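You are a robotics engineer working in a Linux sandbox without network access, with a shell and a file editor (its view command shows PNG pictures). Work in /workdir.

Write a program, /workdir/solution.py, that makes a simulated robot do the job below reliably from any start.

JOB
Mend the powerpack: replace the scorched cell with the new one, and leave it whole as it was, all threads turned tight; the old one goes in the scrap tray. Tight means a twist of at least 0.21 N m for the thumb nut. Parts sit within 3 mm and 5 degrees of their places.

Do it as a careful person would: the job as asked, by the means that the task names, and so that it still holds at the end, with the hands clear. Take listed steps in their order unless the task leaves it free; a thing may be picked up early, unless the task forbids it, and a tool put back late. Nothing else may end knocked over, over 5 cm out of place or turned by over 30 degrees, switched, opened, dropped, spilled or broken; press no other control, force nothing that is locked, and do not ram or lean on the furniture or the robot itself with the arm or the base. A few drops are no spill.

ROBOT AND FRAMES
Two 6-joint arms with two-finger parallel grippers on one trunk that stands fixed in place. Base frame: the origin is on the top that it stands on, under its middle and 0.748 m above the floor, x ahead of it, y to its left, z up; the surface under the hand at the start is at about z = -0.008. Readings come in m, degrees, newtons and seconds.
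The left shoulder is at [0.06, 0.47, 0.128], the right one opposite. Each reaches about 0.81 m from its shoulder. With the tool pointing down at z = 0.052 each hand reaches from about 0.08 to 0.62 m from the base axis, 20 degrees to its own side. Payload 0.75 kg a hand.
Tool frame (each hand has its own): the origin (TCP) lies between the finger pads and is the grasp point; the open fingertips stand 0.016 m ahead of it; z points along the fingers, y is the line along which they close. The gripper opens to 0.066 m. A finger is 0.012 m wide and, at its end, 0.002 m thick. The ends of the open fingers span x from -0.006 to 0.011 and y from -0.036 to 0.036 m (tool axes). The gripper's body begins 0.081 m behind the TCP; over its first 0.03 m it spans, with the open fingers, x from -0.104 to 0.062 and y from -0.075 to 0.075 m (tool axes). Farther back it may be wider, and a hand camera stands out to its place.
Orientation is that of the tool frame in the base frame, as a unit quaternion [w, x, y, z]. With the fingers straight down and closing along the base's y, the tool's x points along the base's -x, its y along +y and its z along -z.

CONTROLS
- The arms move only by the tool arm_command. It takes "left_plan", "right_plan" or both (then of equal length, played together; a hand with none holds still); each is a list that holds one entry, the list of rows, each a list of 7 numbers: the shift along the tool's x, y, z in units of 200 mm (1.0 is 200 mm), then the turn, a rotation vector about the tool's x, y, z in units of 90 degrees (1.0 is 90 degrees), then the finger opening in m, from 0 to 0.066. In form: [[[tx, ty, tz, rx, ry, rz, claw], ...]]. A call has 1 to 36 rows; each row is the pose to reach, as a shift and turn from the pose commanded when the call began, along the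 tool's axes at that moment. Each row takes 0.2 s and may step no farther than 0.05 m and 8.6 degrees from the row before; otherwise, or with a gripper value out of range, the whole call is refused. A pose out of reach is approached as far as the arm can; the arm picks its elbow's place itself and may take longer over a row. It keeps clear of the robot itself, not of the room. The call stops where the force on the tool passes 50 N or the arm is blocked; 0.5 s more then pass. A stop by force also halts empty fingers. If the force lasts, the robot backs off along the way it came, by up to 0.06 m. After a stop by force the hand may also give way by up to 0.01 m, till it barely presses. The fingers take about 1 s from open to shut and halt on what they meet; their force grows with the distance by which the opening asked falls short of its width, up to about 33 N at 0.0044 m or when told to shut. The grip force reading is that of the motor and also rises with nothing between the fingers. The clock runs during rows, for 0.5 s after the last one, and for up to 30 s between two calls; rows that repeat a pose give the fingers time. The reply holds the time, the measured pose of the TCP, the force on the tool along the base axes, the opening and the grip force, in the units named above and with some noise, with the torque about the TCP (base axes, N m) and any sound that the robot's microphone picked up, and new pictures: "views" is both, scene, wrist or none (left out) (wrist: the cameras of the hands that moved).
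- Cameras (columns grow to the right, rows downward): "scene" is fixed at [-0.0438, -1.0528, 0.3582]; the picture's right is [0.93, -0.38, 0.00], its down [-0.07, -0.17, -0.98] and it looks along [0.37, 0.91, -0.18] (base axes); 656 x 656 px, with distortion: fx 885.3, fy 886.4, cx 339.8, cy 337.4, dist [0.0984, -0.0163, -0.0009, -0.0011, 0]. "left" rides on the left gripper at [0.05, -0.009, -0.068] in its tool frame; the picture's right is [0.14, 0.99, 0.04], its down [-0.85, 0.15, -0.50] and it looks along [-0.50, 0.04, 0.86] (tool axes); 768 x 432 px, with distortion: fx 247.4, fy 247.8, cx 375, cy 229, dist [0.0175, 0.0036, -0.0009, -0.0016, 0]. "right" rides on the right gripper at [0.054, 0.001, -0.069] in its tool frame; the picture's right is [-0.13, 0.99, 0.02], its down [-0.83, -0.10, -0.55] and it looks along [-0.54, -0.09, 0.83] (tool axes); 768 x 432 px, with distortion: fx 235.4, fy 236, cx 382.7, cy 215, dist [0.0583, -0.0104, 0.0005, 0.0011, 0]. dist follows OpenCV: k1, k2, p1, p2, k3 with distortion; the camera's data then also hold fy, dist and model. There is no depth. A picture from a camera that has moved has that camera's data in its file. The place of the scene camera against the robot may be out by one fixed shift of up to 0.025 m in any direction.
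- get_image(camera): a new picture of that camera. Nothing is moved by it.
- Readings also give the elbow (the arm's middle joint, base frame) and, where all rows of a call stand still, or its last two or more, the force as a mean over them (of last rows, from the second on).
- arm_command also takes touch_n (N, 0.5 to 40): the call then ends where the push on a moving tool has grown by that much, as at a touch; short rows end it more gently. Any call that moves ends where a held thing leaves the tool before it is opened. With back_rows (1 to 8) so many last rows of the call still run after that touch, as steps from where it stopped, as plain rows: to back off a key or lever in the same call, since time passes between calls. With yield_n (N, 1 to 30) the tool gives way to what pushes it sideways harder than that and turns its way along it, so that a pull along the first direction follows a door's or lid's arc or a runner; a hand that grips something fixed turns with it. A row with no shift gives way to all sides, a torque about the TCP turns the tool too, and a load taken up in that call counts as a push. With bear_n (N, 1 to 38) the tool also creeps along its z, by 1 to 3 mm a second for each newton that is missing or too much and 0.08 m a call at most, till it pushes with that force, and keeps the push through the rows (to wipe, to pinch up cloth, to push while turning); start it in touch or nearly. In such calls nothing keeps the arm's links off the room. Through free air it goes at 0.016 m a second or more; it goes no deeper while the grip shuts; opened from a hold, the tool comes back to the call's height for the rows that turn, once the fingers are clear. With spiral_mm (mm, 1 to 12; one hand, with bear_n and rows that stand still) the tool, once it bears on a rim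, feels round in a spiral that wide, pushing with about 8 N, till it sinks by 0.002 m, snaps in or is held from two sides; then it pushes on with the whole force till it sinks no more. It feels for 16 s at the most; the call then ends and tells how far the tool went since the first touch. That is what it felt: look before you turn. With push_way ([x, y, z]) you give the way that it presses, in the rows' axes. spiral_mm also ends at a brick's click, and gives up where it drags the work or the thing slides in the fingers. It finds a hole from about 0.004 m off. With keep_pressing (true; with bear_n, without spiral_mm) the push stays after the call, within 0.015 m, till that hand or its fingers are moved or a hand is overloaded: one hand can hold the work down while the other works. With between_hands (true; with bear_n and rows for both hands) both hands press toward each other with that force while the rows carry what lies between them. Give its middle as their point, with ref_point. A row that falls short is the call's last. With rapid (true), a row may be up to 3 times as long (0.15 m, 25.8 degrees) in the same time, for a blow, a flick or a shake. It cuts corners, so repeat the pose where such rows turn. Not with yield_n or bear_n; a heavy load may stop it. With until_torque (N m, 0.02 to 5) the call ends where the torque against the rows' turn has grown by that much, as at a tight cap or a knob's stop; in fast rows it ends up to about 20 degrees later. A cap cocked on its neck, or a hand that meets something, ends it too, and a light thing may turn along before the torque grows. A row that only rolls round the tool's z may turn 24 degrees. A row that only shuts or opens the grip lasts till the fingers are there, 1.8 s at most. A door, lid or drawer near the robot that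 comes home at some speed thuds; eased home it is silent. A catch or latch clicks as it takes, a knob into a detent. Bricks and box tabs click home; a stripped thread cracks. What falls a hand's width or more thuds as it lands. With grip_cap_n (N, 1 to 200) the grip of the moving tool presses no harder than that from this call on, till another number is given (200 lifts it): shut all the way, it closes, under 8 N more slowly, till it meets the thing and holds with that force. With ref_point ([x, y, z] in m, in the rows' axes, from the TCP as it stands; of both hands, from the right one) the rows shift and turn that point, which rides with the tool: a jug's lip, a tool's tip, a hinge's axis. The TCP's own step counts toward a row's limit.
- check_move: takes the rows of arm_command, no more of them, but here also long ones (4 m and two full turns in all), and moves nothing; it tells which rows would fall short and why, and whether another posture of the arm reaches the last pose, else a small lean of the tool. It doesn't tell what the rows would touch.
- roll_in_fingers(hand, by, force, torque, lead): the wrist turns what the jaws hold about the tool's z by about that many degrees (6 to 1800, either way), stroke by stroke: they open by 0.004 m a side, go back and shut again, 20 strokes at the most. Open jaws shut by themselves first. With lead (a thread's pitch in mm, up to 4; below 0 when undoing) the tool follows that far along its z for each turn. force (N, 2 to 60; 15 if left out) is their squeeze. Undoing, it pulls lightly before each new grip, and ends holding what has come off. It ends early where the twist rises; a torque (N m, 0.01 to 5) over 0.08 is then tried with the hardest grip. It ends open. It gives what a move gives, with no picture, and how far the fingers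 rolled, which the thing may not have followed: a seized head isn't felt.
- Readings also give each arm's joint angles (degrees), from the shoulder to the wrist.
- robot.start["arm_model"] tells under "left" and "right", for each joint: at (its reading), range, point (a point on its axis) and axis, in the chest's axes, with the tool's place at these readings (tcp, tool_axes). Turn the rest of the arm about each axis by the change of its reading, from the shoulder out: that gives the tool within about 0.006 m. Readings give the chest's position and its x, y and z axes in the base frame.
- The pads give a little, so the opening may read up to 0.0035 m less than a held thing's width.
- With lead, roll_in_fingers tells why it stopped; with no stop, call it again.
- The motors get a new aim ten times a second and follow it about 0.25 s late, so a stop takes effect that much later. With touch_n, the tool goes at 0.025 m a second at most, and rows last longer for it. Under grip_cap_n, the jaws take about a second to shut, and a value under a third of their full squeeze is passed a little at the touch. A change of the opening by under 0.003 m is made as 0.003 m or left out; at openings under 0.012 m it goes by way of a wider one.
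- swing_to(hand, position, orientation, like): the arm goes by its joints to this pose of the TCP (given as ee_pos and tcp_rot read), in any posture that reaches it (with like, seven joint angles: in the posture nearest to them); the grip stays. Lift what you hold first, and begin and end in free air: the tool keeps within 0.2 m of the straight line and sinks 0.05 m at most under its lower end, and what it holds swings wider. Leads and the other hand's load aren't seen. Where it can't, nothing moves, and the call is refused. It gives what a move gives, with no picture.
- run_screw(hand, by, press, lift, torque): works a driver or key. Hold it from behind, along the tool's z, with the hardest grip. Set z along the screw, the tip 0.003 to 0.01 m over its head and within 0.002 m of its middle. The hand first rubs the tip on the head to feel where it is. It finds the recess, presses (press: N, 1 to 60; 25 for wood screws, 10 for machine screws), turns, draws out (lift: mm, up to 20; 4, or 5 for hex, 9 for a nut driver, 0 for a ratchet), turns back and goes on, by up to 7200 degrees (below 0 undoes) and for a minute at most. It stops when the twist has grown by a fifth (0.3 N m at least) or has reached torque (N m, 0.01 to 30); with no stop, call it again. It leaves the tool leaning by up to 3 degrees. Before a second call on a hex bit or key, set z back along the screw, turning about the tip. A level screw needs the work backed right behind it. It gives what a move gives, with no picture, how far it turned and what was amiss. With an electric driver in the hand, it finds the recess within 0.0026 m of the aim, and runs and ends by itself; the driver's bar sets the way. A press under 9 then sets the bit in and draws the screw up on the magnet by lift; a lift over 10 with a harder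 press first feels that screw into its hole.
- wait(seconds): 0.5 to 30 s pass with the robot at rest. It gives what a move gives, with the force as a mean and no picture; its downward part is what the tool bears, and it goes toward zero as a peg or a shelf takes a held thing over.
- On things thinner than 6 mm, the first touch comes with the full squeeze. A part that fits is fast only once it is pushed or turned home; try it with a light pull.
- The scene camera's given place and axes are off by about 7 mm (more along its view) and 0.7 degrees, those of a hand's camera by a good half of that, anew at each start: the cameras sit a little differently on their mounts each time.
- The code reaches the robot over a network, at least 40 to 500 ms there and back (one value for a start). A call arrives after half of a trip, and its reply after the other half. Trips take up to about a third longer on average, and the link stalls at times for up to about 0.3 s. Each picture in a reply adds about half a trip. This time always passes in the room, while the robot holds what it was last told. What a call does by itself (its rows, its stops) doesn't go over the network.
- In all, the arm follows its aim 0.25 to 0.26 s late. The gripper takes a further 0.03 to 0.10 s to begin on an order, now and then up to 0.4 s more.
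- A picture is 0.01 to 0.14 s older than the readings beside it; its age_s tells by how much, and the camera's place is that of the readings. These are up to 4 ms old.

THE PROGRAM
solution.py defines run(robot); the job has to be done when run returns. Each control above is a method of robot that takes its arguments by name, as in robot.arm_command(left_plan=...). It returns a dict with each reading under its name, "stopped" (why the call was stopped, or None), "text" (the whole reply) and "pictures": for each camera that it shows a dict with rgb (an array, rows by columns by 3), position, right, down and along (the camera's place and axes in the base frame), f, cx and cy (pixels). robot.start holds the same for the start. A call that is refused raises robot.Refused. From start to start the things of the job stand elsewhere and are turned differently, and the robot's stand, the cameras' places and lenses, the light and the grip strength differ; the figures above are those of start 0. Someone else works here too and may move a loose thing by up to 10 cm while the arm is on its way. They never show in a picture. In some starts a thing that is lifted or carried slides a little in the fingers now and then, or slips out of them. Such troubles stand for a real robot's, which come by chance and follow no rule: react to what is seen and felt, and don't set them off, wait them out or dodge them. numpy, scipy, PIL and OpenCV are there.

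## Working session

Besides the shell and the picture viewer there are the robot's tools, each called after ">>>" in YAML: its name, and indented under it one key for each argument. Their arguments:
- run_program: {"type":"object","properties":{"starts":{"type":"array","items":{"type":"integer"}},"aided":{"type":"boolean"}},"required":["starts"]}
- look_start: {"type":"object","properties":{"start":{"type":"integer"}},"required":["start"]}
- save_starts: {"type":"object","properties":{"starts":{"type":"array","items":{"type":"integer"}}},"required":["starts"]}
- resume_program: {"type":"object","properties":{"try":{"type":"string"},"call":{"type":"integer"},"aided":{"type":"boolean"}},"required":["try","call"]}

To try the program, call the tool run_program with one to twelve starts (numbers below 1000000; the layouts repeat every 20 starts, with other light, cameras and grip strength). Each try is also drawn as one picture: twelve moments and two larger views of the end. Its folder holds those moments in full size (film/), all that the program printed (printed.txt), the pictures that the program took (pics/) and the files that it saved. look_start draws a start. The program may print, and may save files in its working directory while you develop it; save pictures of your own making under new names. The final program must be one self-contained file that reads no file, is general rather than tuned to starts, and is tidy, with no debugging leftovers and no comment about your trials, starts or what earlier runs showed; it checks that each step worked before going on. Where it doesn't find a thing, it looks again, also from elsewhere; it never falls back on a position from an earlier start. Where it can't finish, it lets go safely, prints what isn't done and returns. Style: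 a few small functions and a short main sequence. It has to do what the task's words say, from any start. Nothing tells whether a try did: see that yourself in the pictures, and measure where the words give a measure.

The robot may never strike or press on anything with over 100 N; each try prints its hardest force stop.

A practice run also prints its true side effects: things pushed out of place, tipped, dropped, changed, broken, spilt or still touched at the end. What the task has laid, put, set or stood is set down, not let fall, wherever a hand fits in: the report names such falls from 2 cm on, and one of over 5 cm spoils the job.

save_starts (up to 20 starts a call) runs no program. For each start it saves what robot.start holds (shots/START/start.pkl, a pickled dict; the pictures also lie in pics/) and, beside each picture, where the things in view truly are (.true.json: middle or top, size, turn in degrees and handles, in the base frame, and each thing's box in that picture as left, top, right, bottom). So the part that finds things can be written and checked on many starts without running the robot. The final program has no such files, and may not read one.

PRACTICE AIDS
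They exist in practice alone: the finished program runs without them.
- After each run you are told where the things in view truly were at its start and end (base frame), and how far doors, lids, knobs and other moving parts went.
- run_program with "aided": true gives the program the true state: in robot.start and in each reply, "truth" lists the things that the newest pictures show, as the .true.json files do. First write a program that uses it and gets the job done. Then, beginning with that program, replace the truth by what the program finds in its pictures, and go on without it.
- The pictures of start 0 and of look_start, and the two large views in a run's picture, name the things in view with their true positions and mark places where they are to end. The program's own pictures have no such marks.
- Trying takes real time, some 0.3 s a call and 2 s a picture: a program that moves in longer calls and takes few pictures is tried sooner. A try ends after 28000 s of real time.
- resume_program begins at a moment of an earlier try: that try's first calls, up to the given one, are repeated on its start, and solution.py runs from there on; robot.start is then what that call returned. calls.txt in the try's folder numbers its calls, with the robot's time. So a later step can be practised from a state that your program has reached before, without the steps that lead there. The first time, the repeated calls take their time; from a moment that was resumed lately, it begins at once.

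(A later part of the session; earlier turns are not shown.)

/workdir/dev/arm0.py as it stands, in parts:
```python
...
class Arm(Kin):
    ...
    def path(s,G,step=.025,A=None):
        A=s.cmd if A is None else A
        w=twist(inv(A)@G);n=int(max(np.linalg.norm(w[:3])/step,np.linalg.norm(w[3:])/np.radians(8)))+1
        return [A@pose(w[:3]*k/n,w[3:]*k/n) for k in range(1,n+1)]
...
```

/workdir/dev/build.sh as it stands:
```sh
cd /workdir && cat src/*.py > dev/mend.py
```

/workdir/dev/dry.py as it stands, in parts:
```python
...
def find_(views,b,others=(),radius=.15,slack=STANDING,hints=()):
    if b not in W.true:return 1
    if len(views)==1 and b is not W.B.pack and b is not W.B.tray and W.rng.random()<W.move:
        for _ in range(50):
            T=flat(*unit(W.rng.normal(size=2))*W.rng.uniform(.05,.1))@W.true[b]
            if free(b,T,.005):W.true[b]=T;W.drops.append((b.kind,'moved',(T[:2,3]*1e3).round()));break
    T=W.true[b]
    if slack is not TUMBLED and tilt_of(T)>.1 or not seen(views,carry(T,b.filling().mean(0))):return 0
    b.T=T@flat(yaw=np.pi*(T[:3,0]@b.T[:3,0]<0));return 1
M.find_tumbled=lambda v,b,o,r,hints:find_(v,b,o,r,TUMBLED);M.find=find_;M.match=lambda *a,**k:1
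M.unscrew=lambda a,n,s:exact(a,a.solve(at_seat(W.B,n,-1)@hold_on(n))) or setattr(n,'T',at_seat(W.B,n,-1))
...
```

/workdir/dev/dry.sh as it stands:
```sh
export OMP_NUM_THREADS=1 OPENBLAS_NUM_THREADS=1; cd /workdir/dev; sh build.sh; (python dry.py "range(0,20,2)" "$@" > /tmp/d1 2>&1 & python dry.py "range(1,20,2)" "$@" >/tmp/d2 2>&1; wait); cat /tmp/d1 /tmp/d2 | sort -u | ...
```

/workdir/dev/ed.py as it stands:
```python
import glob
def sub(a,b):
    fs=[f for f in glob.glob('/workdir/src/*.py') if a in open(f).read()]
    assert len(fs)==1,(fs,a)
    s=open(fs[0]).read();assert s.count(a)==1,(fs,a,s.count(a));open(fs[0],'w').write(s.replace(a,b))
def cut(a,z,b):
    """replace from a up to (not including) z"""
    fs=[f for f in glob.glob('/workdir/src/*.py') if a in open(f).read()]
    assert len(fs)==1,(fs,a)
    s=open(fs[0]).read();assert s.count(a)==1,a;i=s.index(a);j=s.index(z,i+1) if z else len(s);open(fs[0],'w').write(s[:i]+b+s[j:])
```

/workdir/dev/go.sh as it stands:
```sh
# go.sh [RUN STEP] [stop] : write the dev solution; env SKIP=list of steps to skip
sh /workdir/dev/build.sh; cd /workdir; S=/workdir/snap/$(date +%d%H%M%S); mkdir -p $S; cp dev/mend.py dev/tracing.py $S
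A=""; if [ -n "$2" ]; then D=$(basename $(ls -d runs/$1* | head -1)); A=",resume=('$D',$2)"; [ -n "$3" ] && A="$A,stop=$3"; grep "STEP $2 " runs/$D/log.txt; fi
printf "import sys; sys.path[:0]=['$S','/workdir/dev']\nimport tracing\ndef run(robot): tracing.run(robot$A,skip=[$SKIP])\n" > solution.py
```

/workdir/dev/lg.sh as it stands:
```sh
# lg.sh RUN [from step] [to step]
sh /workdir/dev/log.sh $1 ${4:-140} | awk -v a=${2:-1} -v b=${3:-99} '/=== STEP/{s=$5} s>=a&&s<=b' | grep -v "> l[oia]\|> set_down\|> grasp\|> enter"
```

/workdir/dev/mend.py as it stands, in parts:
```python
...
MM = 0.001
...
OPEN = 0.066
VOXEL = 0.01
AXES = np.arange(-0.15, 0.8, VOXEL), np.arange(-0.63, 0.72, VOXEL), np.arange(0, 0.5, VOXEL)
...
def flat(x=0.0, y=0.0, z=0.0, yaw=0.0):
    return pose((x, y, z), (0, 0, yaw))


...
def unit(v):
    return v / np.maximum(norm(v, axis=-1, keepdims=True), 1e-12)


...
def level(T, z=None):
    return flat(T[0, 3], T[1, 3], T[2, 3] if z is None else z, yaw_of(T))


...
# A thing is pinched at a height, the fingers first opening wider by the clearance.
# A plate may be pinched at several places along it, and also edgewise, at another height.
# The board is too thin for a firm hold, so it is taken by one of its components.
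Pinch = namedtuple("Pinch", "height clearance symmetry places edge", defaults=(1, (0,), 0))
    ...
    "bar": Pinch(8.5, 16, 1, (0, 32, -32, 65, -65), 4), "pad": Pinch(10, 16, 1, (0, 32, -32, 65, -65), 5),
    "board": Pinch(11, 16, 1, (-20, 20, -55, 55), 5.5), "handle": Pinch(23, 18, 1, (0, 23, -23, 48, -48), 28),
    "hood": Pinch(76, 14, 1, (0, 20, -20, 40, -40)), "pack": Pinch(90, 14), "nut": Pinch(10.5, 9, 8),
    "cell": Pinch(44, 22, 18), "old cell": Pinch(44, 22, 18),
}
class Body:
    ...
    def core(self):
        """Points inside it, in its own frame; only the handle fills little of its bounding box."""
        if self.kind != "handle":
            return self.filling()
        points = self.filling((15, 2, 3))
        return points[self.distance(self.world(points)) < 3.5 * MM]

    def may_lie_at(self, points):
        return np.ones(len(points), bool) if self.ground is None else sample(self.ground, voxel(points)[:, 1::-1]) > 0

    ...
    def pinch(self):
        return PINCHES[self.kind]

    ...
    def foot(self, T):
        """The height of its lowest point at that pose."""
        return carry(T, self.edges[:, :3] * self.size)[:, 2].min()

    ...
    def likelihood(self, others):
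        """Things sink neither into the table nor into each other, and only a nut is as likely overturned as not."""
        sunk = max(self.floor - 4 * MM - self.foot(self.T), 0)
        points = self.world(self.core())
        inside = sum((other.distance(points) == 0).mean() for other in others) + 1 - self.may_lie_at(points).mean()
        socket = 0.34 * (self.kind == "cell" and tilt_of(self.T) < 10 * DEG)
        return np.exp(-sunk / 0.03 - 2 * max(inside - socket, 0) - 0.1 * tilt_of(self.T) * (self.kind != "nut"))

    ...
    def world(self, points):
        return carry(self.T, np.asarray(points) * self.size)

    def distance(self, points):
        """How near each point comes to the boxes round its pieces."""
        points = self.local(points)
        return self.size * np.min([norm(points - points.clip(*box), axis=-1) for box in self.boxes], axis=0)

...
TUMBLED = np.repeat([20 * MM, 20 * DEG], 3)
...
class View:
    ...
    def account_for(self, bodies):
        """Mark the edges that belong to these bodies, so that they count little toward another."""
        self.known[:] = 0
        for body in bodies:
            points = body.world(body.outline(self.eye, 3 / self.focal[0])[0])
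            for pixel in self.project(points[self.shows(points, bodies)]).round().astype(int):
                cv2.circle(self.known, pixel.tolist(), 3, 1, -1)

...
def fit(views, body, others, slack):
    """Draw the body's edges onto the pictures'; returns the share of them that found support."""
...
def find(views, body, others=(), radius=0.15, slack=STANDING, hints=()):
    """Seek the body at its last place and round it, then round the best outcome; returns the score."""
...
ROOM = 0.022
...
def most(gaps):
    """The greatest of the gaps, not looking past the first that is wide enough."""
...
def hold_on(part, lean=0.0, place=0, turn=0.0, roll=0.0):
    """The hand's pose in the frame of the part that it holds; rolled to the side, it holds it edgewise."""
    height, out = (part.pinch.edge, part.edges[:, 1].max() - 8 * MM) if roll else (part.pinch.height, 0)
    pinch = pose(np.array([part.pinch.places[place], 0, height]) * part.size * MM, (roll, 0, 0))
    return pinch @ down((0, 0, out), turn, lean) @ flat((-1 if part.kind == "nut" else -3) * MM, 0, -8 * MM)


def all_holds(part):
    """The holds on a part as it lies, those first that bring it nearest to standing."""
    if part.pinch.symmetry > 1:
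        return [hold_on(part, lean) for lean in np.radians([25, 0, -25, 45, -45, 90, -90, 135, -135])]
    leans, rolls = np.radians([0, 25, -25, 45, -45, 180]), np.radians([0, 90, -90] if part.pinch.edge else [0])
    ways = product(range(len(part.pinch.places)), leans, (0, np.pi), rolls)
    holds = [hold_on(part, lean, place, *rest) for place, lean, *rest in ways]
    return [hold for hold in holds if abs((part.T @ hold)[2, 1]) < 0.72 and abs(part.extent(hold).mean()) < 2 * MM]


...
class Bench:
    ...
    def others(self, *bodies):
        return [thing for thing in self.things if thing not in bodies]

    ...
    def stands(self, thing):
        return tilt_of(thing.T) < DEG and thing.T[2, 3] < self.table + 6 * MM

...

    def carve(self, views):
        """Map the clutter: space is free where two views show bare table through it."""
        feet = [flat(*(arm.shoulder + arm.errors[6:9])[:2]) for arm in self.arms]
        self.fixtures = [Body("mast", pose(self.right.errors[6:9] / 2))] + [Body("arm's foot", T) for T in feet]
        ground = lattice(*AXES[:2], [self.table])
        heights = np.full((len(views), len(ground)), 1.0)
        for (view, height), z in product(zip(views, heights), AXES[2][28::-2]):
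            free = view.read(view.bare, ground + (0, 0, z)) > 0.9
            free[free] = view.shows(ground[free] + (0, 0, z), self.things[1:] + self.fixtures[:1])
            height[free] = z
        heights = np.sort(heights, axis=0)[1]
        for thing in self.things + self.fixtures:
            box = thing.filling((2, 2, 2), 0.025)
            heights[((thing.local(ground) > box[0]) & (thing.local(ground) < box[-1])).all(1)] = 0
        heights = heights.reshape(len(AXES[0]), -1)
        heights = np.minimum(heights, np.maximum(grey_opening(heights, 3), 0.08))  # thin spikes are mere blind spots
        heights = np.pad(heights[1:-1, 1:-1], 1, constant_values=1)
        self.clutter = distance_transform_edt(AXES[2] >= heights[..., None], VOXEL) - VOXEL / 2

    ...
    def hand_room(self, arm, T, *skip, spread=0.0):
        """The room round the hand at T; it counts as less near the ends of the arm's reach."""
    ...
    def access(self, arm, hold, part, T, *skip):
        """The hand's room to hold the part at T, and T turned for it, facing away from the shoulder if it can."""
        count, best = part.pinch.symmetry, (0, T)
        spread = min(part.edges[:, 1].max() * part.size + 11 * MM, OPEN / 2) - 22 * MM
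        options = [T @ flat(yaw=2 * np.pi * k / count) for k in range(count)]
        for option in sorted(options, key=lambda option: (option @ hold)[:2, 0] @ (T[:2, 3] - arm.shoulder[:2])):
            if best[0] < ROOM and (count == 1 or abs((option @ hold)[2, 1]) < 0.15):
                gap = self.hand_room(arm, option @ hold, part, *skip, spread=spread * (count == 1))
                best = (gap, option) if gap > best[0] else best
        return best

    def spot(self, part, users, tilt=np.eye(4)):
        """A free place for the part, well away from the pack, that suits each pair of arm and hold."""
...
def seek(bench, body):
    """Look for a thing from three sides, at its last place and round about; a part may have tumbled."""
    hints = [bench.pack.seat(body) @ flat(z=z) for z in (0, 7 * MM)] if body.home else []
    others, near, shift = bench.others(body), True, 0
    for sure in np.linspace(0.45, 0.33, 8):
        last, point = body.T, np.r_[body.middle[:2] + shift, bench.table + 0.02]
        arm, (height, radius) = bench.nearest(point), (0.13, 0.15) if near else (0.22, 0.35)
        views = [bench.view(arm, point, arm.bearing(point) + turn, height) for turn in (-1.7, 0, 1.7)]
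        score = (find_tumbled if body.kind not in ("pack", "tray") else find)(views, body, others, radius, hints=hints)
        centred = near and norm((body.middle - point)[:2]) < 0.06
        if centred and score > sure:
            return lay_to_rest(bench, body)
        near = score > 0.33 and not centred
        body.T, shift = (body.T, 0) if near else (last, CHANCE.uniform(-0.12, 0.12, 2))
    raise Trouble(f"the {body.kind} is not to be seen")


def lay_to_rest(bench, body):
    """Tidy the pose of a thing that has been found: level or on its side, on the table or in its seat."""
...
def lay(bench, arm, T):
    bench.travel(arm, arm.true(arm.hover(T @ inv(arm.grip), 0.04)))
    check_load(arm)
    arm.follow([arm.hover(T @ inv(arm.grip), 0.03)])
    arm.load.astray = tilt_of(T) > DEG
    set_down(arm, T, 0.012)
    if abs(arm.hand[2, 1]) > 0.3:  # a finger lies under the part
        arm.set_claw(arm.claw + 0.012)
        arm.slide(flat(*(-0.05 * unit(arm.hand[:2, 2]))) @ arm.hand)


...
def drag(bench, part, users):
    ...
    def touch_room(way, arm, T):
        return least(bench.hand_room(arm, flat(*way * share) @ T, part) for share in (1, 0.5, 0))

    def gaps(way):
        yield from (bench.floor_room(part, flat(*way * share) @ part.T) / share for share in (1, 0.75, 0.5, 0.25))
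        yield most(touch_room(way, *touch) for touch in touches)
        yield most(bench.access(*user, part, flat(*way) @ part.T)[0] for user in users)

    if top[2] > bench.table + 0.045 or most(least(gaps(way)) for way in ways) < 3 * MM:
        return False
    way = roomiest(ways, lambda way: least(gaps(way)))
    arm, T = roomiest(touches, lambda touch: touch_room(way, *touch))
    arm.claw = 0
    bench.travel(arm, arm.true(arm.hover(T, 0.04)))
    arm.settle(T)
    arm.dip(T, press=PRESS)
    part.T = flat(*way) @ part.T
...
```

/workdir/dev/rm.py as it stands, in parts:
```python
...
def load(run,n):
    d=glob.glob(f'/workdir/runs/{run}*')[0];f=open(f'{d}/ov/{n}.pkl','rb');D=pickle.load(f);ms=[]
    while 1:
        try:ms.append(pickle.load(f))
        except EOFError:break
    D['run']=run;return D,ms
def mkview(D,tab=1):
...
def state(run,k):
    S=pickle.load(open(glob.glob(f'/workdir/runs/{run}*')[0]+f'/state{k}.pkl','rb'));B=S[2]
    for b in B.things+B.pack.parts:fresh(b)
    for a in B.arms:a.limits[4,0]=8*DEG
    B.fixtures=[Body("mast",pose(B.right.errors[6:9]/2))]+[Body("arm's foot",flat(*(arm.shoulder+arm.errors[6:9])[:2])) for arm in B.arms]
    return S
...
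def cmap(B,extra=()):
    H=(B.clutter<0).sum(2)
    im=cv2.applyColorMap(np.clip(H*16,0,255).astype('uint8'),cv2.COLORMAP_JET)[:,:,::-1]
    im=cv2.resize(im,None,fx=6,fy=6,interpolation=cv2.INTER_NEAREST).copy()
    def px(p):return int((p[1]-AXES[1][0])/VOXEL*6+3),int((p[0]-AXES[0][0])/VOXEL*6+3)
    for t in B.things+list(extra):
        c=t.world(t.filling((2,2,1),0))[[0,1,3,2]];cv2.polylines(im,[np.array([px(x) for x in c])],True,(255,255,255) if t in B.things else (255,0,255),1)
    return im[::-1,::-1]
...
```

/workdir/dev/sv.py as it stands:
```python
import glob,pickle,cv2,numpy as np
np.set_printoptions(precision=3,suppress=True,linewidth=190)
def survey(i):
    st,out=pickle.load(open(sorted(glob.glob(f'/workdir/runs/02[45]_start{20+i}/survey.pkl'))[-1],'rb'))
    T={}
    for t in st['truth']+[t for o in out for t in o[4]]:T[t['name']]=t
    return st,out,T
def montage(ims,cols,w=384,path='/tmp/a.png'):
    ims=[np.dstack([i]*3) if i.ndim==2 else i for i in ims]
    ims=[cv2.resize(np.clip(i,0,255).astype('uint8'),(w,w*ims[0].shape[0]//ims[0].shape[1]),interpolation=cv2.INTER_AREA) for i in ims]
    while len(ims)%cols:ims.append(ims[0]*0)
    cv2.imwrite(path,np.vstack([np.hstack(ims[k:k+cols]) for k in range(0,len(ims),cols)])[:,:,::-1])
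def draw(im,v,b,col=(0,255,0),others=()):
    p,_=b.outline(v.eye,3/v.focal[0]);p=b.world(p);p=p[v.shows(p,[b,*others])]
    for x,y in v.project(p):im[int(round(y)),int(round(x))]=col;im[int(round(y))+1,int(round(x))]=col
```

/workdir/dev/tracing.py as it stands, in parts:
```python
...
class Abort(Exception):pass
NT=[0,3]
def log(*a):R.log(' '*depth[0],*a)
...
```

View /tmp/a.png

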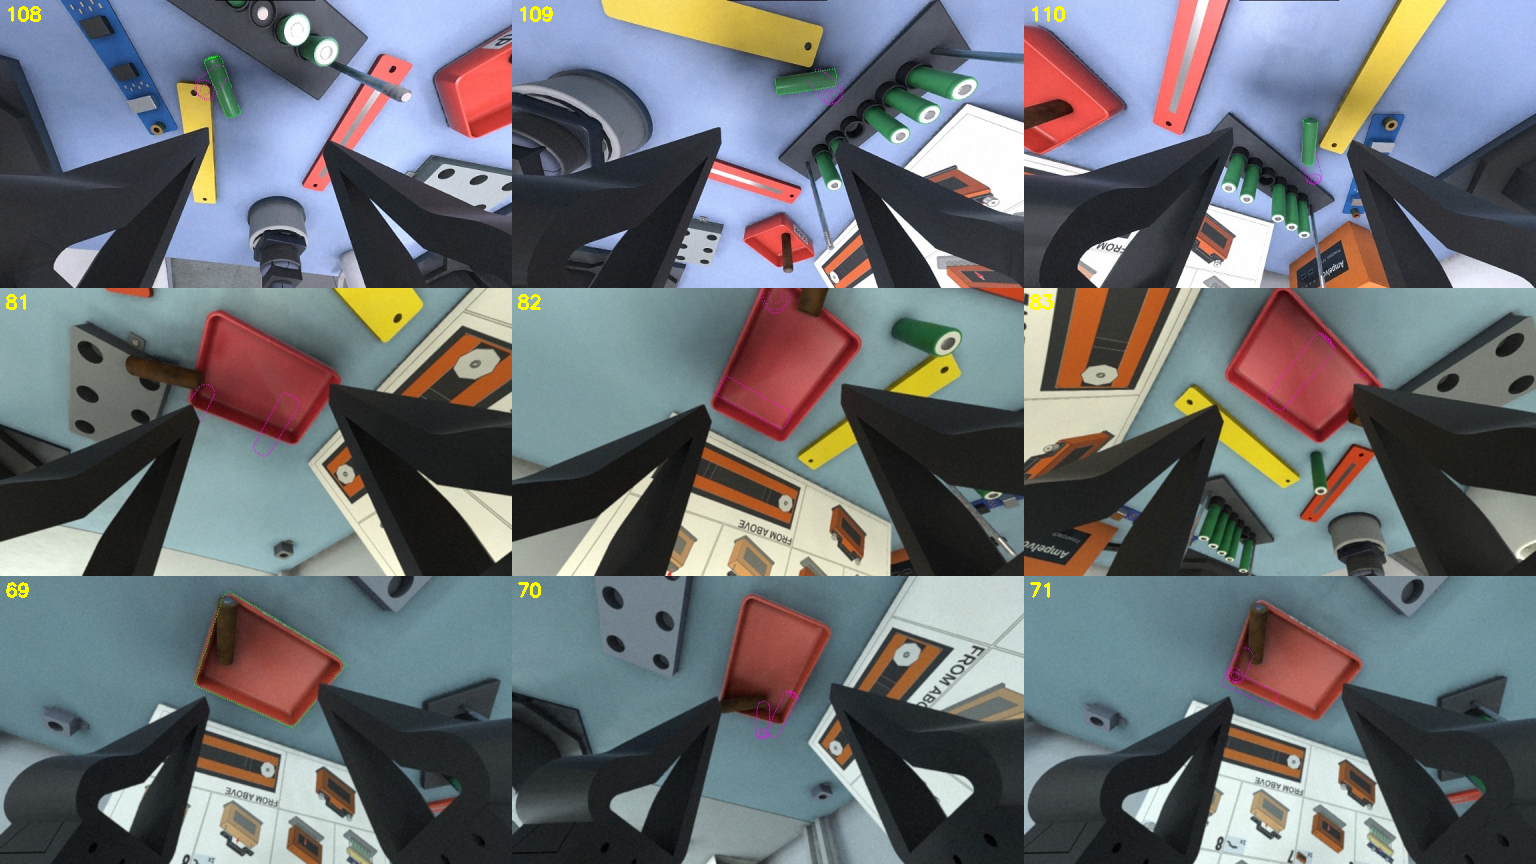

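```bash
cd /workdir/dev; cat > /tmp/t.py <<'E'
import sys;sys.path.insert(0,'/workdir/dev')
from rm import *
for r,n in(('062_start103',110),('062_start103',116),('062_start111',106),('062_start111',109),('062_start101',77)):
    vs=[mkview(load(r,k)[0]) for k in(n-2,n-1,n)];b,T0,g,o,a,k,s=load(r,n)[1][-1]
    e0=fit(vs,copy(b),o,TUMBLED)
    for v in vs:v.account_for(o)
    e=fit(vs,b,o,TUMBLED);P=b.world(b.core())
    print(r,n,s,'edges',e0,e,'lik',b.likelihood(o),'ground',b.may_lie_at(P).mean(),[(x.kind,(x.distance(P)==0).mean()) for x in o if (x.distance(P)==0).any()],(b.floor-b.foot(b.T))*1e3)
B=state('062_start103',10)[2];b=load('062_start103',110)[1][-1][0]
cv2.imwrite('/tmp/a.png',np.hstack([cmap(B,[b]+B.fixtures),cv2.resize(b.ground*255,None,fx=6,fy=6,interpolation=0)[::-1,::-1,None].repeat(3,2)])[:,:,::-1])
E
python /tmp/t.py; sh lg.sh 062_start111 6 6 150
```

```text
062_start103 110 0.2758286617529909 edges 0.7102837555818742 0.6165960470713299 lik 0.43942392559533894 ground 1.0 [('pad', np.float64(0.3333333333333333))] -0.0919706160777932
062_start103 116 0.24663072684440654 edges 0.673896587866716 0.5740704585018875 lik 0.43894784251198293 ground 1.0 [('pad', np.float64(0.3333333333333333))] -0.7787037363136441
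062_start111 106 0.3644776943793145 edges 0.44543190882999545 0.41674580456271415 lik 0.8381645589477514 ground 1.0 [] -2.072014538144841
062_start111 109 0.46976705362359394 edges 0.5490124078992159 0.535269752788955 lik 0.8567511918408584 ground 1.0 [] -0.3951389557925412
062_start101 77 0.6570452514317493 edges 0.7516121125294407 0.7516121125294407 lik 0.8547746043328177 ground 1.0 [] 1.7067120892301233
[185 p46] === STEP 6 take_off board t633 cpu157
[185 p46] spot [280. 320. -7. 0. 0. 0.]
[188 p47] match pack 0.76 c0.67 d [-0. 0. -0. 0. 0. -0.] err[-4.4 -1.9 -0.1] tilt0 
[190 p48] match board 0.79 c0.63 d [-0.8 0.2 0.2 -0. 0.1 0.1] err[-4. -1.5 0.1] tilt0 
[193 p48] settle [-0.3 0.3 0. 0.2 -0.6 -0.1]
[195 p48] dip [-0.3 -0.1 -1.4 0.1 -0.3 0.1] lag-0.02
[196 p48] set_claw gap 0.037
[196 p48] TROUBLE in grasp the fingers missed the board
[196 p48] SAID take off board: the fingers missed the board
[197 p48] spot [280. 320. -7. 0. 0. 0.]
[200 p49] match pack 0.76 c0.67 d [-0. 0. 0. 0. 0. -0.] err[-4.8 -1.8 -0.4] tilt0 
[202 p50] match board 0.79 c0.63 d [-0.9 0.4 0.3 0. 0.2 0.1] err[-4.5 -1.3 0.1] tilt0 
[206 p50] settle [-0.2 0.2 0. 0.1 -0.3 -0.1]
[208 p50] dip [0.1 0.1 -0.9 0.1 -0.3 0.1] lag-0.06
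[209 p50] set_claw gap 0.0198
[210 p50] slide [-0.9 0. -0.9 0.1 0.1 -0.1] lag-1.87
[211 p51] match board 0.66 c0.20 d [-0. -0.1 0.5 -0.5 -0. -0.1] err[-4.3 -2.1 2. ] tilt1 
[211 p51] check_load x-16.2 z7.8 pitch0.3
[213 p52] match board 0.69 c0.21 d [0.2 0. -0.4 -1.1 -0.2 -0.2] err[-1.7 -2.5 0.7] tilt9 
[213 p52] check_load x-16.3 z8.2 pitch0.4
[215 p52] dip [-1.1 0.2 0.8 -0. -0.1 -0.1] lag1.64
```

View /tmp/a.png

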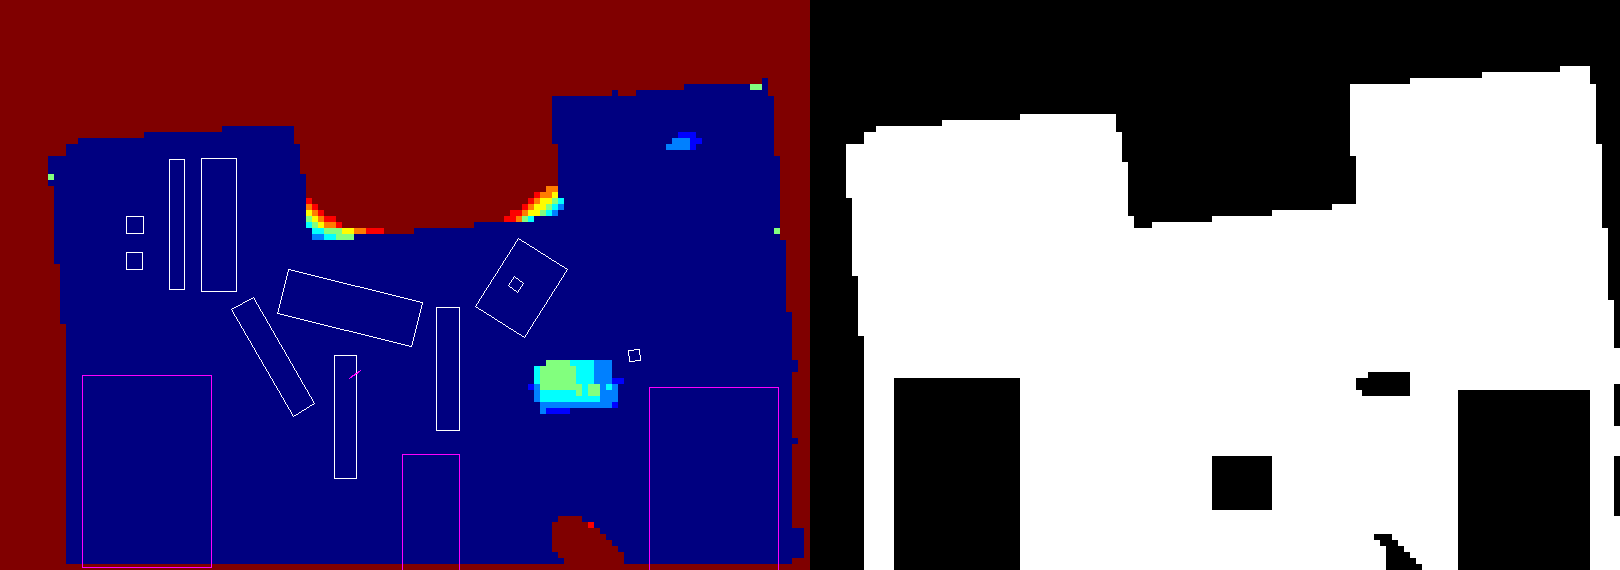

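```bash
cd /workdir/dev; python - <<'E'
from ed import *
sub('"board": Pinch(11, 16, 1,','"board": Pinch(11, 11, 1,')
sub('"cell": Pinch(44, 22, 18), "old cell": Pinch(44, 22, 18),','"cell": Pinch(44, 14, 18, (0, -12, -24)), "old cell": Pinch(44, 14, 18, (0, -12, -24)),')
sub('''# A plate may be pinched at several places along it, and also edgewise, at another height.''','''# It may be pinched at several places along it, and a plate also edgewise, at another height.''')
sub('''        return [hold_on(part, lean) for lean in np.radians([25, 0, -25, 45, -45, 90, -90, 135, -135])]
''','''        leans = np.radians([25, 0, -25, 45, -45, 65, -65, 90, -90, 115, -115, 135, -135])
        return [flat(z=place * MM) @ hold_on(part, lean) for lean in leans for place in part.pinch.places]
''')
cut('''        spread = min(part.edges''','''        return best

    def spot''','''        opening = min(np.ptp(part.edges[:, :3] @ hold[:3, 1]) * part.size + part.pinch.clearance * MM, OPEN)
        hands = [T @ flat(yaw=2 * np.pi * k / count) @ hold for k in range(count)]
        outward = unit(T[:2, 3] - arm.shoulder[:2])
        for hand in sorted(hands, key=lambda hand: hand[:2, 0] @ outward + 3 * abs(hand[2, 1])):
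            if best[0] < ROOM and (count == 1 or abs(hand[2, 1]) < 0.4):
                gap = self.hand_room(arm, hand, part, *skip, spread=opening / 2 - 20 * MM)
                best = (gap, hand @ inv(hold)) if gap > best[0] else best
''')
sub('''    def carve(self, views):
        """Map the clutter: space is free where two views show bare table through it."""''','''    def carve(self, views, known=False):
        """Map the clutter: space is free where that is known, or where two views show bare table through it."""''')
sub('''distance_transform_edt(AXES[2] >= heights[..., None], VOXEL)''','''distance_transform_edt(known | (AXES[2] >= heights[..., None]), VOXEL)''')
sub('''        score = (find_tumbled if''','''        for other in others:  # it may have knocked its neighbours aside
            if near and bench.stands(other) and other is not bench.pack and other.distance(point) < 0.07:
                find(views, other, bench.others(body, other), 0.03)
                other.T = level(other.T, bench.table)
        score = (find_tumbled if''')
sub('''            return lay_to_rest(bench, body)
''','''            bench.carve(views, bench.clutter > 0)
            return lay_to_rest(bench, body)
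''')
sub('''    if top[2] > bench.table + 0.045 or most(''','''    if part.kind in ("hood", "cell", "old cell") or top[2] > bench.table + 0.045 or most(''')
E
sh build.sh; grep -n "def drag" -A32 mend.py
```

```text
1428:def drag(bench, part, users):
1429-    """Slide a low part under the shut fingertips to where a pair of arm and hold has room for it; False if it can't."""
1430-    column = part.middle + lattice([0], [0], np.arange(0.06, -0.02, -MM))
1431-    top = column[part.distance(column).argmin()]
1432-    hands = [down(top, yaw, lean) @ flat(-5 * MM, 0, -15.5 * MM)
1433-             for lean, yaw in np.radians(lattice((0, 25, -25, 45), range(0, 360, 30)))]
1434-    touches = [touch for touch in product(bench.arms, hands) if bench.hand_room(*touch, part) > 2 * MM]
1435-    ways = [length * flat(yaw=yaw_of(part.T) + turn)[:2, 0]
1436-            for length, turn in lattice((0.03, 0.06, 0.1, 0.15), np.radians(range(0, 360, 20)))]
1437-
1438-    def touch_room(way, arm, T):
1439-        return least(bench.hand_room(arm, flat(*way * share) @ T, part) for share in (1, 0.5, 0))
1440-
1441-    def gaps(way):
1442-        yield from (bench.floor_room(part, flat(*way * share) @ part.T) / share for share in (1, 0.75, 0.5, 0.25))
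1443-        yield most(touch_room(way, *touch) for touch in touches)
1444-        yield most(bench.access(*user, part, flat(*way) @ part.T)[0] for user in users)
1445-
1446-    if part.kind in ("hood", "cell", "old cell") or top[2] > bench.table + 0.045 or most(least(gaps(way)) for way in ways) < 3 * MM:
1447-        return False
1448-    way = roomiest(ways, lambda way: least(gaps(way)))
1449-    arm, T = roomiest(touches, lambda touch: touch_room(way, *touch))
1450-    arm.claw = 0
1451-    bench.travel(arm, arm.true(arm.hover(T, 0.04)))
1452-    arm.settle(T)
1453-    arm.dip(T, press=PRESS)
1454-    part.T = flat(*way) @ part.T
1455-    arm.follow([arm.solve(flat(*way * share, -5 * MM) @ arm.hand) for share in np.linspace(0, 1, 6)], 0.006)
1456-    part.astray = not bench.stands(part)
1457-    return True
1458-
1459-
1460-def fetch(bench, arm, part):
```

```bash
cd /workdir/dev; python - <<'E'
from ed import *
sub('''    if part.kind in ("hood", "cell", "old cell") or top[2]''','''    if "cell" in part.kind or top[2]''')
sub('''    if abs(arm.hand[2, 1]) > 0.3:  # a finger''','''    if abs(arm.hand[2, 1]) > 0.45:  # a finger''')
sub('''Slide a low part under the shut fingertips to where a pair of arm and hold has room for it; False if it can't.''','''Slide a flat part under the fingertips to where a pair of arm and hold has room for it; False if it can't.''')
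E
sed -i 's/^M.find_tumbled=/Bench.carve=lambda *a:0\nM.find_tumbled=/; s/    if b not in W.true:return 1/    if b not in W.true or radius<.05:return 1/' dry.py; sh dry.sh "[2]" 0.12 0.03 | cut -c1-260
```

```text
0 2 ok 26s rows 2137 looks 100 drags 0 least -5 scrap old cell right [ 309. -475. 310.] [] 0 
1 2 FAIL 28s rows 1197 looks 50 drags 1 least 3 take off nut left [158. 160. 89.] ['take off pad: there is no room for the hand @take_off>fetch>roomiest', 'take off pad: there is no room for the hand @take_off>fetch>roomiest'] 3 [('pad', 90, array([129., 19.])
2 2 FAIL 23s rows 1835 looks 88 drags 0 least -2 take off handle left [385. 427. 32.] ['put on board: there is no room for the hand @put_on>mount>fetch>roomiest', 'put on board: there is no room for the hand @put_on>mount>fetch>roomiest'] 3 [('board', 0, array
3 2 ok 32s rows 2604 looks 102 drags 0 least 1 put on handle left [281. 130. 89.] [] 1 
4 2 ok 16s rows 1847 looks 103 drags 0 least 2 put on handle left [300. 226. 90.] [] 2 
5 2 ok 39s rows 2700 looks 117 drags 2 least -5 bring pack into reach left [392. 121. 236.] [] 2 
6 2 ok 40s rows 2427 looks 100 drags 0 least 2 put on handle left [169. 98. 95.] [] 1 
7 2 ok 52s rows 3466 looks 151 drags 1 least -5 scrap old cell right [ 302. -476. 308.] [] 8 
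8 2 ok 27s rows 2222 looks 96 drags 0 least 0 fit new cell right [ 310. -470. 300.] [] 0 
9 2 FAIL 8s rows 639 looks 25 drags 0 least 8 take off hood left [319. 87. 97.] ['take off board: there is no room for the hand @take_off>fetch>roomiest', 'take off board: there is no room for the hand @take_off>fetch>roomiest'] 1 [('board', 90, array([353., 1
10 2 ok 37s rows 2787 looks 107 drags 0 least 0 put on handle left [206. 72. 100.] [] 1 
11 2 ok 51s rows 3408 looks 132 drags 0 least 0 take off pad left [243. 37. 21.] [] 4 
12 2 ok 107s rows 3377 looks 151 drags 0 least 0 put on handle left [277. 162. 94.] [] 5 
13 2 ok 34s rows 2394 looks 103 drags 0 least 0 scrap old cell left [116. 62. 56.] [] 2 
14 2 ok 16s rows 2738 looks 114 drags 0 least 2 put on handle left [409. 141. 92.] [] 2 
15 2 ok 49s rows 2851 looks 108 drags 0 least 3 put on handle left [273. 57. 92.] [] 1 
16 2 ok 30s rows 3933 looks 151 drags 0 least -5 take off nut left [321. 474. 112.] [] 5 
17 2 ok 94s rows 3223 looks 129 drags 1 least 0 put on handle left [350. 106. 96.] [] 3 
18 2 ok 64s rows 3028 looks 130 drags 0 least -5 scrap old cell right [ 336. -462. 306.] [] 3 
19 2 ok 17s rows 2278 looks 96 drags 0 least 2 put on bar left [341. 487. 235.] [] 1 
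```

```bash
cd /workdir; sed -i 's/^NT=\[0,3\]/NT=[0,5]/' dev/tracing.py; sh dev/go.sh
```

```text
(no output)
```

>>> run_program:
  starts: [120,124,126,127,129,130,132,133]
  aided: true

```text
start 120: the program ran to its end; ended at 2125 s after 758 calls; force stops 0; side effects: none; picture: runs/063_start120/film.png
truly, at the start (base frame, m): powerpack base middle [0.36, 0.121, 0.056], turned -78.0 degrees; cell middle [0.404, -0.053, 0.024], turned 66.0 degrees; pack hood middle [0.36, 0.121, 0.051], turned -78.0 degrees; carrying handle middle [0.36, 0.121, 0.118], turned -78.0 degrees; thumb nut middle [0.341, 0.207, 0.117], turned -78.0 degrees; thumb nut middle [0.379, 0.035, 0.117], turned -78.0 degrees; pack scrap top [0.503, -0.176, -0.005], turned -84.0 degrees; mug middle [0.134, -0.137, 0.039], turned 141.0 degrees; scrap tray middle [0.503, -0.176, 0.006], turned -84.0 degrees; leaflet middle [0.62, 0.21, 0.118], turned -72.0 degrees
truly, at the end (base frame, m): powerpack base middle [0.359, 0.121, 0.056], turned -78.0 degrees; pack hood middle [0.358, 0.122, 0.051], turned -78.0 degrees; carrying handle middle [0.359, 0.121, 0.118], turned -78.0 degrees; thumb nut middle [0.34, 0.207, 0.117], turned 57.0 degrees; thumb nut middle [0.377, 0.035, 0.117], turned -88.0 degrees; scorched cell middle [0.511, -0.173, 0.028], turned -46.0 degrees; pack scrap top [0.503, -0.176, -0.005], turned -84.0 degrees; mug middle [0.134, -0.137, 0.039], turned 141.0 degrees
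put on board: the board has moved
put on board: the board has moved
put on board: the board has moved

start 124: the program ran to its end; ended at 1848 s after 764 calls; force stops 0; side effects: none; picture: runs/063_start124/film.png
truly, at the start (base frame, m): powerpack base middle [0.278, 0.263, 0.057], turned -46.0 degrees; cell middle [0.297, 0.119, 0.025], turned 135.0 degrees; pack hood middle [0.278, 0.263, 0.051], turned -46.0 degrees; carrying handle middle [0.278, 0.263, 0.117], turned -46.0 degrees; thumb nut middle [0.218, 0.325, 0.117], turned 148.0 degrees; thumb nut middle [0.338, 0.2, 0.116], turned -46.0 degrees; pack scrap top [0.229, -0.027, -0.003], turned 1.0 degrees
truly, at the end (base frame, m): powerpack base middle [0.279, 0.262, 0.057], turned -46.0 degrees; pack hood middle [0.279, 0.262, 0.051], turned -46.0 degrees; carrying handle middle [0.279, 0.262, 0.117], turned -46.0 degrees; thumb nut middle [0.218, 0.324, 0.116], turned -55.0 degrees; thumb nut middle [0.339, 0.2, 0.116], turned 129.0 degrees; scorched cell middle [0.231, -0.033, 0.029], turned -80.0 degrees

start 126: the program ran to its end; ended at 2049 s after 747 calls; force stops 0; side effects: none; picture: runs/063_start126/film.png
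truly, at the start (base frame, m): powerpack base middle [0.205, 0.097, 0.063], turned -30.0 degrees; cell middle [0.061, -0.053, 0.03], turned 154.0 degrees; pack hood middle [0.205, 0.097, 0.057], turned -30.0 degrees; carrying handle middle [0.205, 0.097, 0.124], turned -30.0 degrees; thumb nut middle [0.128, 0.14, 0.125], turned 70.0 degrees; thumb nut middle [0.282, 0.053, 0.123], turned -30.0 degrees; pack scrap top [0.184, -0.071, 0.001], turned 141.0 degrees; leaflet middle [0.444, 0.046, 0.123], turned -89.0 degrees; scrap tray middle [0.184, -0.071, 0.012], turned 141.0 degrees
truly, at the end (base frame, m): powerpack base middle [0.203, 0.096, 0.063], turned -29.0 degrees; pack hood middle [0.204, 0.095, 0.057], turned -30.0 degrees; carrying handle middle [0.204, 0.096, 0.124], turned -29.0 degrees; thumb nut middle [0.126, 0.139, 0.123], turned -76.0 degrees; thumb nut middle [0.281, 0.053, 0.123], turned 161.0 degrees; scorched cell middle [0.182, -0.071, 0.034], turned -79.0 degrees; pack scrap top [0.184, -0.071, 0.001], turned 141.0 degrees
take off hood: stopped in row 21 (left hand): the held thing left the tool; the commanded pose is now the measured one

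start 127: the program ran to its end; ended at 1818 s after 712 calls; force stops 0; side effects: none; picture: runs/063_start127/film.png
truly, at the start (base frame, m): powerpack base middle [0.162, 0.022, 0.061], turned -114.0 degrees; cell middle [0.318, 0.108, 0.029], turned -150.0 degrees; pack hood middle [0.162, 0.022, 0.056], turned -114.0 degrees; carrying handle middle [0.162, 0.022, 0.122], turned -114.0 degrees; thumb nut middle [0.198, 0.101, 0.123], turned -108.0 degrees; thumb nut middle [0.126, -0.058, 0.122], turned 68.0 degrees; pack scrap top [0.324, -0.158, 0.001], turned -97.0 degrees; scrap tray middle [0.324, -0.158, 0.011], turned -97.0 degrees; leaflet middle [0.501, 0.13, 0.122], turned -101.0 degrees; mug middle [-0.049, -0.189, 0.044], turned -112.0 degrees
truly, at the end (base frame, m): powerpack base middle [0.163, 0.021, 0.061], turned -114.0 degrees; pack hood middle [0.162, 0.021, 0.056], turned -114.0 degrees; carrying handle middle [0.163, 0.021, 0.122], turned -115.0 degrees; thumb nut middle [0.199, 0.101, 0.121], turned -112.0 degrees; thumb nut middle [0.127, -0.059, 0.121], turned 48.0 degrees; scorched cell middle [0.327, -0.155, 0.033], turned -118.0 degrees; pack scrap top [0.324, -0.158, 0.001], turned -97.0 degrees; scrap tray middle [0.324, -0.158, 0.011], turned -97.0 degrees

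start 129: the program ran to its end; ended at 2066 s after 676 calls; force stops 0; side effects: none; picture: runs/063_start129/film.png
truly, at the start (base frame, m): powerpack base middle [0.363, 0.071, 0.065], turned -145.0 degrees; cell middle [0.201, 0.047, 0.032], turned 156.0 degrees; pack hood middle [0.363, 0.071, 0.06], turned -145.0 degrees; carrying handle middle [0.363, 0.071, 0.127], turned -145.0 degrees; thumb nut middle [0.436, 0.122, 0.128], turned 170.0 degrees; thumb nut middle [0.291, 0.02, 0.126], turned -145.0 degrees; pack scrap top [0.404, -0.156, 0.004], turned -121.0 degrees; scrap tray middle [0.404, -0.156, 0.015], turned -121.0 degrees; leaflet middle [0.604, 0.111, 0.141], turned -87.0 degrees; mug middle [0.043, -0.214, 0.047], turned -131.0 degrees
truly, at the end (base frame, m): powerpack base middle [0.363, 0.071, 0.065], turned -145.0 degrees; pack hood middle [0.363, 0.071, 0.06], turned -145.0 degrees; carrying handle middle [0.363, 0.07, 0.127], turned -145.0 degrees; thumb nut middle [0.435, 0.122, 0.126], turned -17.0 degrees; thumb nut middle [0.29, 0.02, 0.126], turned 54.0 degrees; scorched cell middle [0.406, -0.152, 0.036], turned -61.0 degrees; pack scrap top [0.404, -0.156, 0.004], turned -121.0 degrees; scrap tray middle [0.404, -0.156, 0.015], turned -121.0 degrees
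put on board: the board has moved

start 130: the program ran to its end; ended at 2051 s after 753 calls; force stops 0; side effects: none; picture: runs/063_start130/film.png
truly, at the start (base frame, m): powerpack base middle [0.252, 0.075, 0.067], turned -140.0 degrees; cell middle [0.209, -0.116, 0.032], turned 169.0 degrees; pack hood middle [0.252, 0.075, 0.061], turned -140.0 degrees; carrying handle middle [0.252, 0.075, 0.132], turned -140.0 degrees; thumb nut middle [0.324, 0.136, 0.132], turned -140.0 degrees; thumb nut middle [0.179, 0.014, 0.132], turned -140.0 degrees; pack scrap top [0.22, -0.213, 0.001], turned -92.0 degrees; leaflet middle [0.468, 0.008, 0.125], turned -97.0 degrees; scrap tray middle [0.22, -0.213, 0.012], turned -92.0 degrees
truly, at the end (base frame, m): powerpack base middle [0.249, 0.073, 0.067], turned -139.0 degrees; pack hood middle [0.248, 0.073, 0.061], turned -139.0 degrees; carrying handle middle [0.248, 0.073, 0.132], turned -139.0 degrees; thumb nut middle [0.321, 0.135, 0.132], turned -55.0 degrees; thumb nut middle [0.177, 0.011, 0.132], turned -31.0 degrees; scorched cell middle [0.22, -0.208, 0.036], turned 9.0 degrees; pack scrap top [0.22, -0.213, 0.001], turned -92.0 degrees; scrap tray middle [0.22, -0.213, 0.012], turned -92.0 degrees
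put on pad: the pad has moved
put on nut: the pack has moved

start 132: the program ran to its end; ended at 1881 s after 697 calls; force stops 0; side effects: none; picture: runs/063_start132/film.png
truly, at the start (base frame, m): powerpack base middle [0.292, 0.136, 0.059], turned -10.0 degrees; cell middle [0.054, -0.295, 0.025], turned -134.0 degrees; pack hood middle [0.292, 0.136, 0.053], turned -10.0 degrees; carrying handle middle [0.292, 0.136, 0.124], turned -10.0 degrees; thumb nut middle [0.2, 0.152, 0.123], turned -10.0 degrees; thumb nut middle [0.384, 0.12, 0.123], turned -10.0 degrees; pack scrap top [0.265, -0.021, -0.006], turned 93.0 degrees; scrap tray middle [0.265, -0.021, 0.005], turned 93.0 degrees; leaflet middle [0.557, -0.067, 0.114], turned -88.0 degrees; mug middle [-0.023, -0.229, 0.038], turned -170.0 degrees
truly, at the end (base frame, m): powerpack base middle [0.293, 0.139, 0.059], turned -10.0 degrees; pack hood middle [0.292, 0.139, 0.053], turned -10.0 degrees; carrying handle middle [0.293, 0.138, 0.124], turned -10.0 degrees; thumb nut middle [0.201, 0.154, 0.123], turned 139.0 degrees; thumb nut middle [0.385, 0.123, 0.123], turned 163.0 degrees; scorched cell middle [0.268, -0.027, 0.029], turned 114.0 degrees; pack scrap top [0.265, -0.021, -0.006], turned 93.0 degrees

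start 133: the program ran to its end; ended at 1978 s after 705 calls; force stops 0; side effects: none; picture: runs/063_start133/film.png
truly, at the start (base frame, m): powerpack base middle [0.128, 0.121, 0.053], turned -102.0 degrees; cell middle [0.145, -0.073, 0.022], turned 95.0 degrees; pack hood middle [0.128, 0.121, 0.048], turned -102.0 degrees; carrying handle middle [0.128, 0.121, 0.111], turned -102.0 degrees; thumb nut middle [0.145, 0.203, 0.11], turned -102.0 degrees; thumb nut middle [0.111, 0.04, 0.11], turned -102.0 degrees; pack scrap top [0.412, -0.201, -0.005], turned -74.0 degrees; leaflet middle [0.456, 0.143, 0.123], turned -94.0 degrees; scrap tray middle [0.412, -0.201, 0.006], turned -74.0 degrees
truly, at the end (base frame, m): powerpack base middle [0.126, 0.126, 0.053], turned -103.0 degrees; pack hood middle [0.125, 0.125, 0.048], turned -103.0 degrees; carrying handle middle [0.126, 0.125, 0.111], turned -103.0 degrees; thumb nut middle [0.144, 0.207, 0.11], turned 142.0 degrees; thumb nut middle [0.108, 0.044, 0.11], turned 131.0 degrees; scorched cell middle [0.419, -0.196, 0.026], turned -35.0 degrees; pack scrap top [0.413, -0.2, -0.005], turned -74.0 degrees; scrap tray middle [0.413, -0.2, 0.006], turned -74.0 degrees; leaflet middle [0.456, 0.143, 0.123], turned -94.0 degrees; mug middle [0.042, -0.241, 0.039], turned -113.0 degrees
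put on bar: the bar has moved
```

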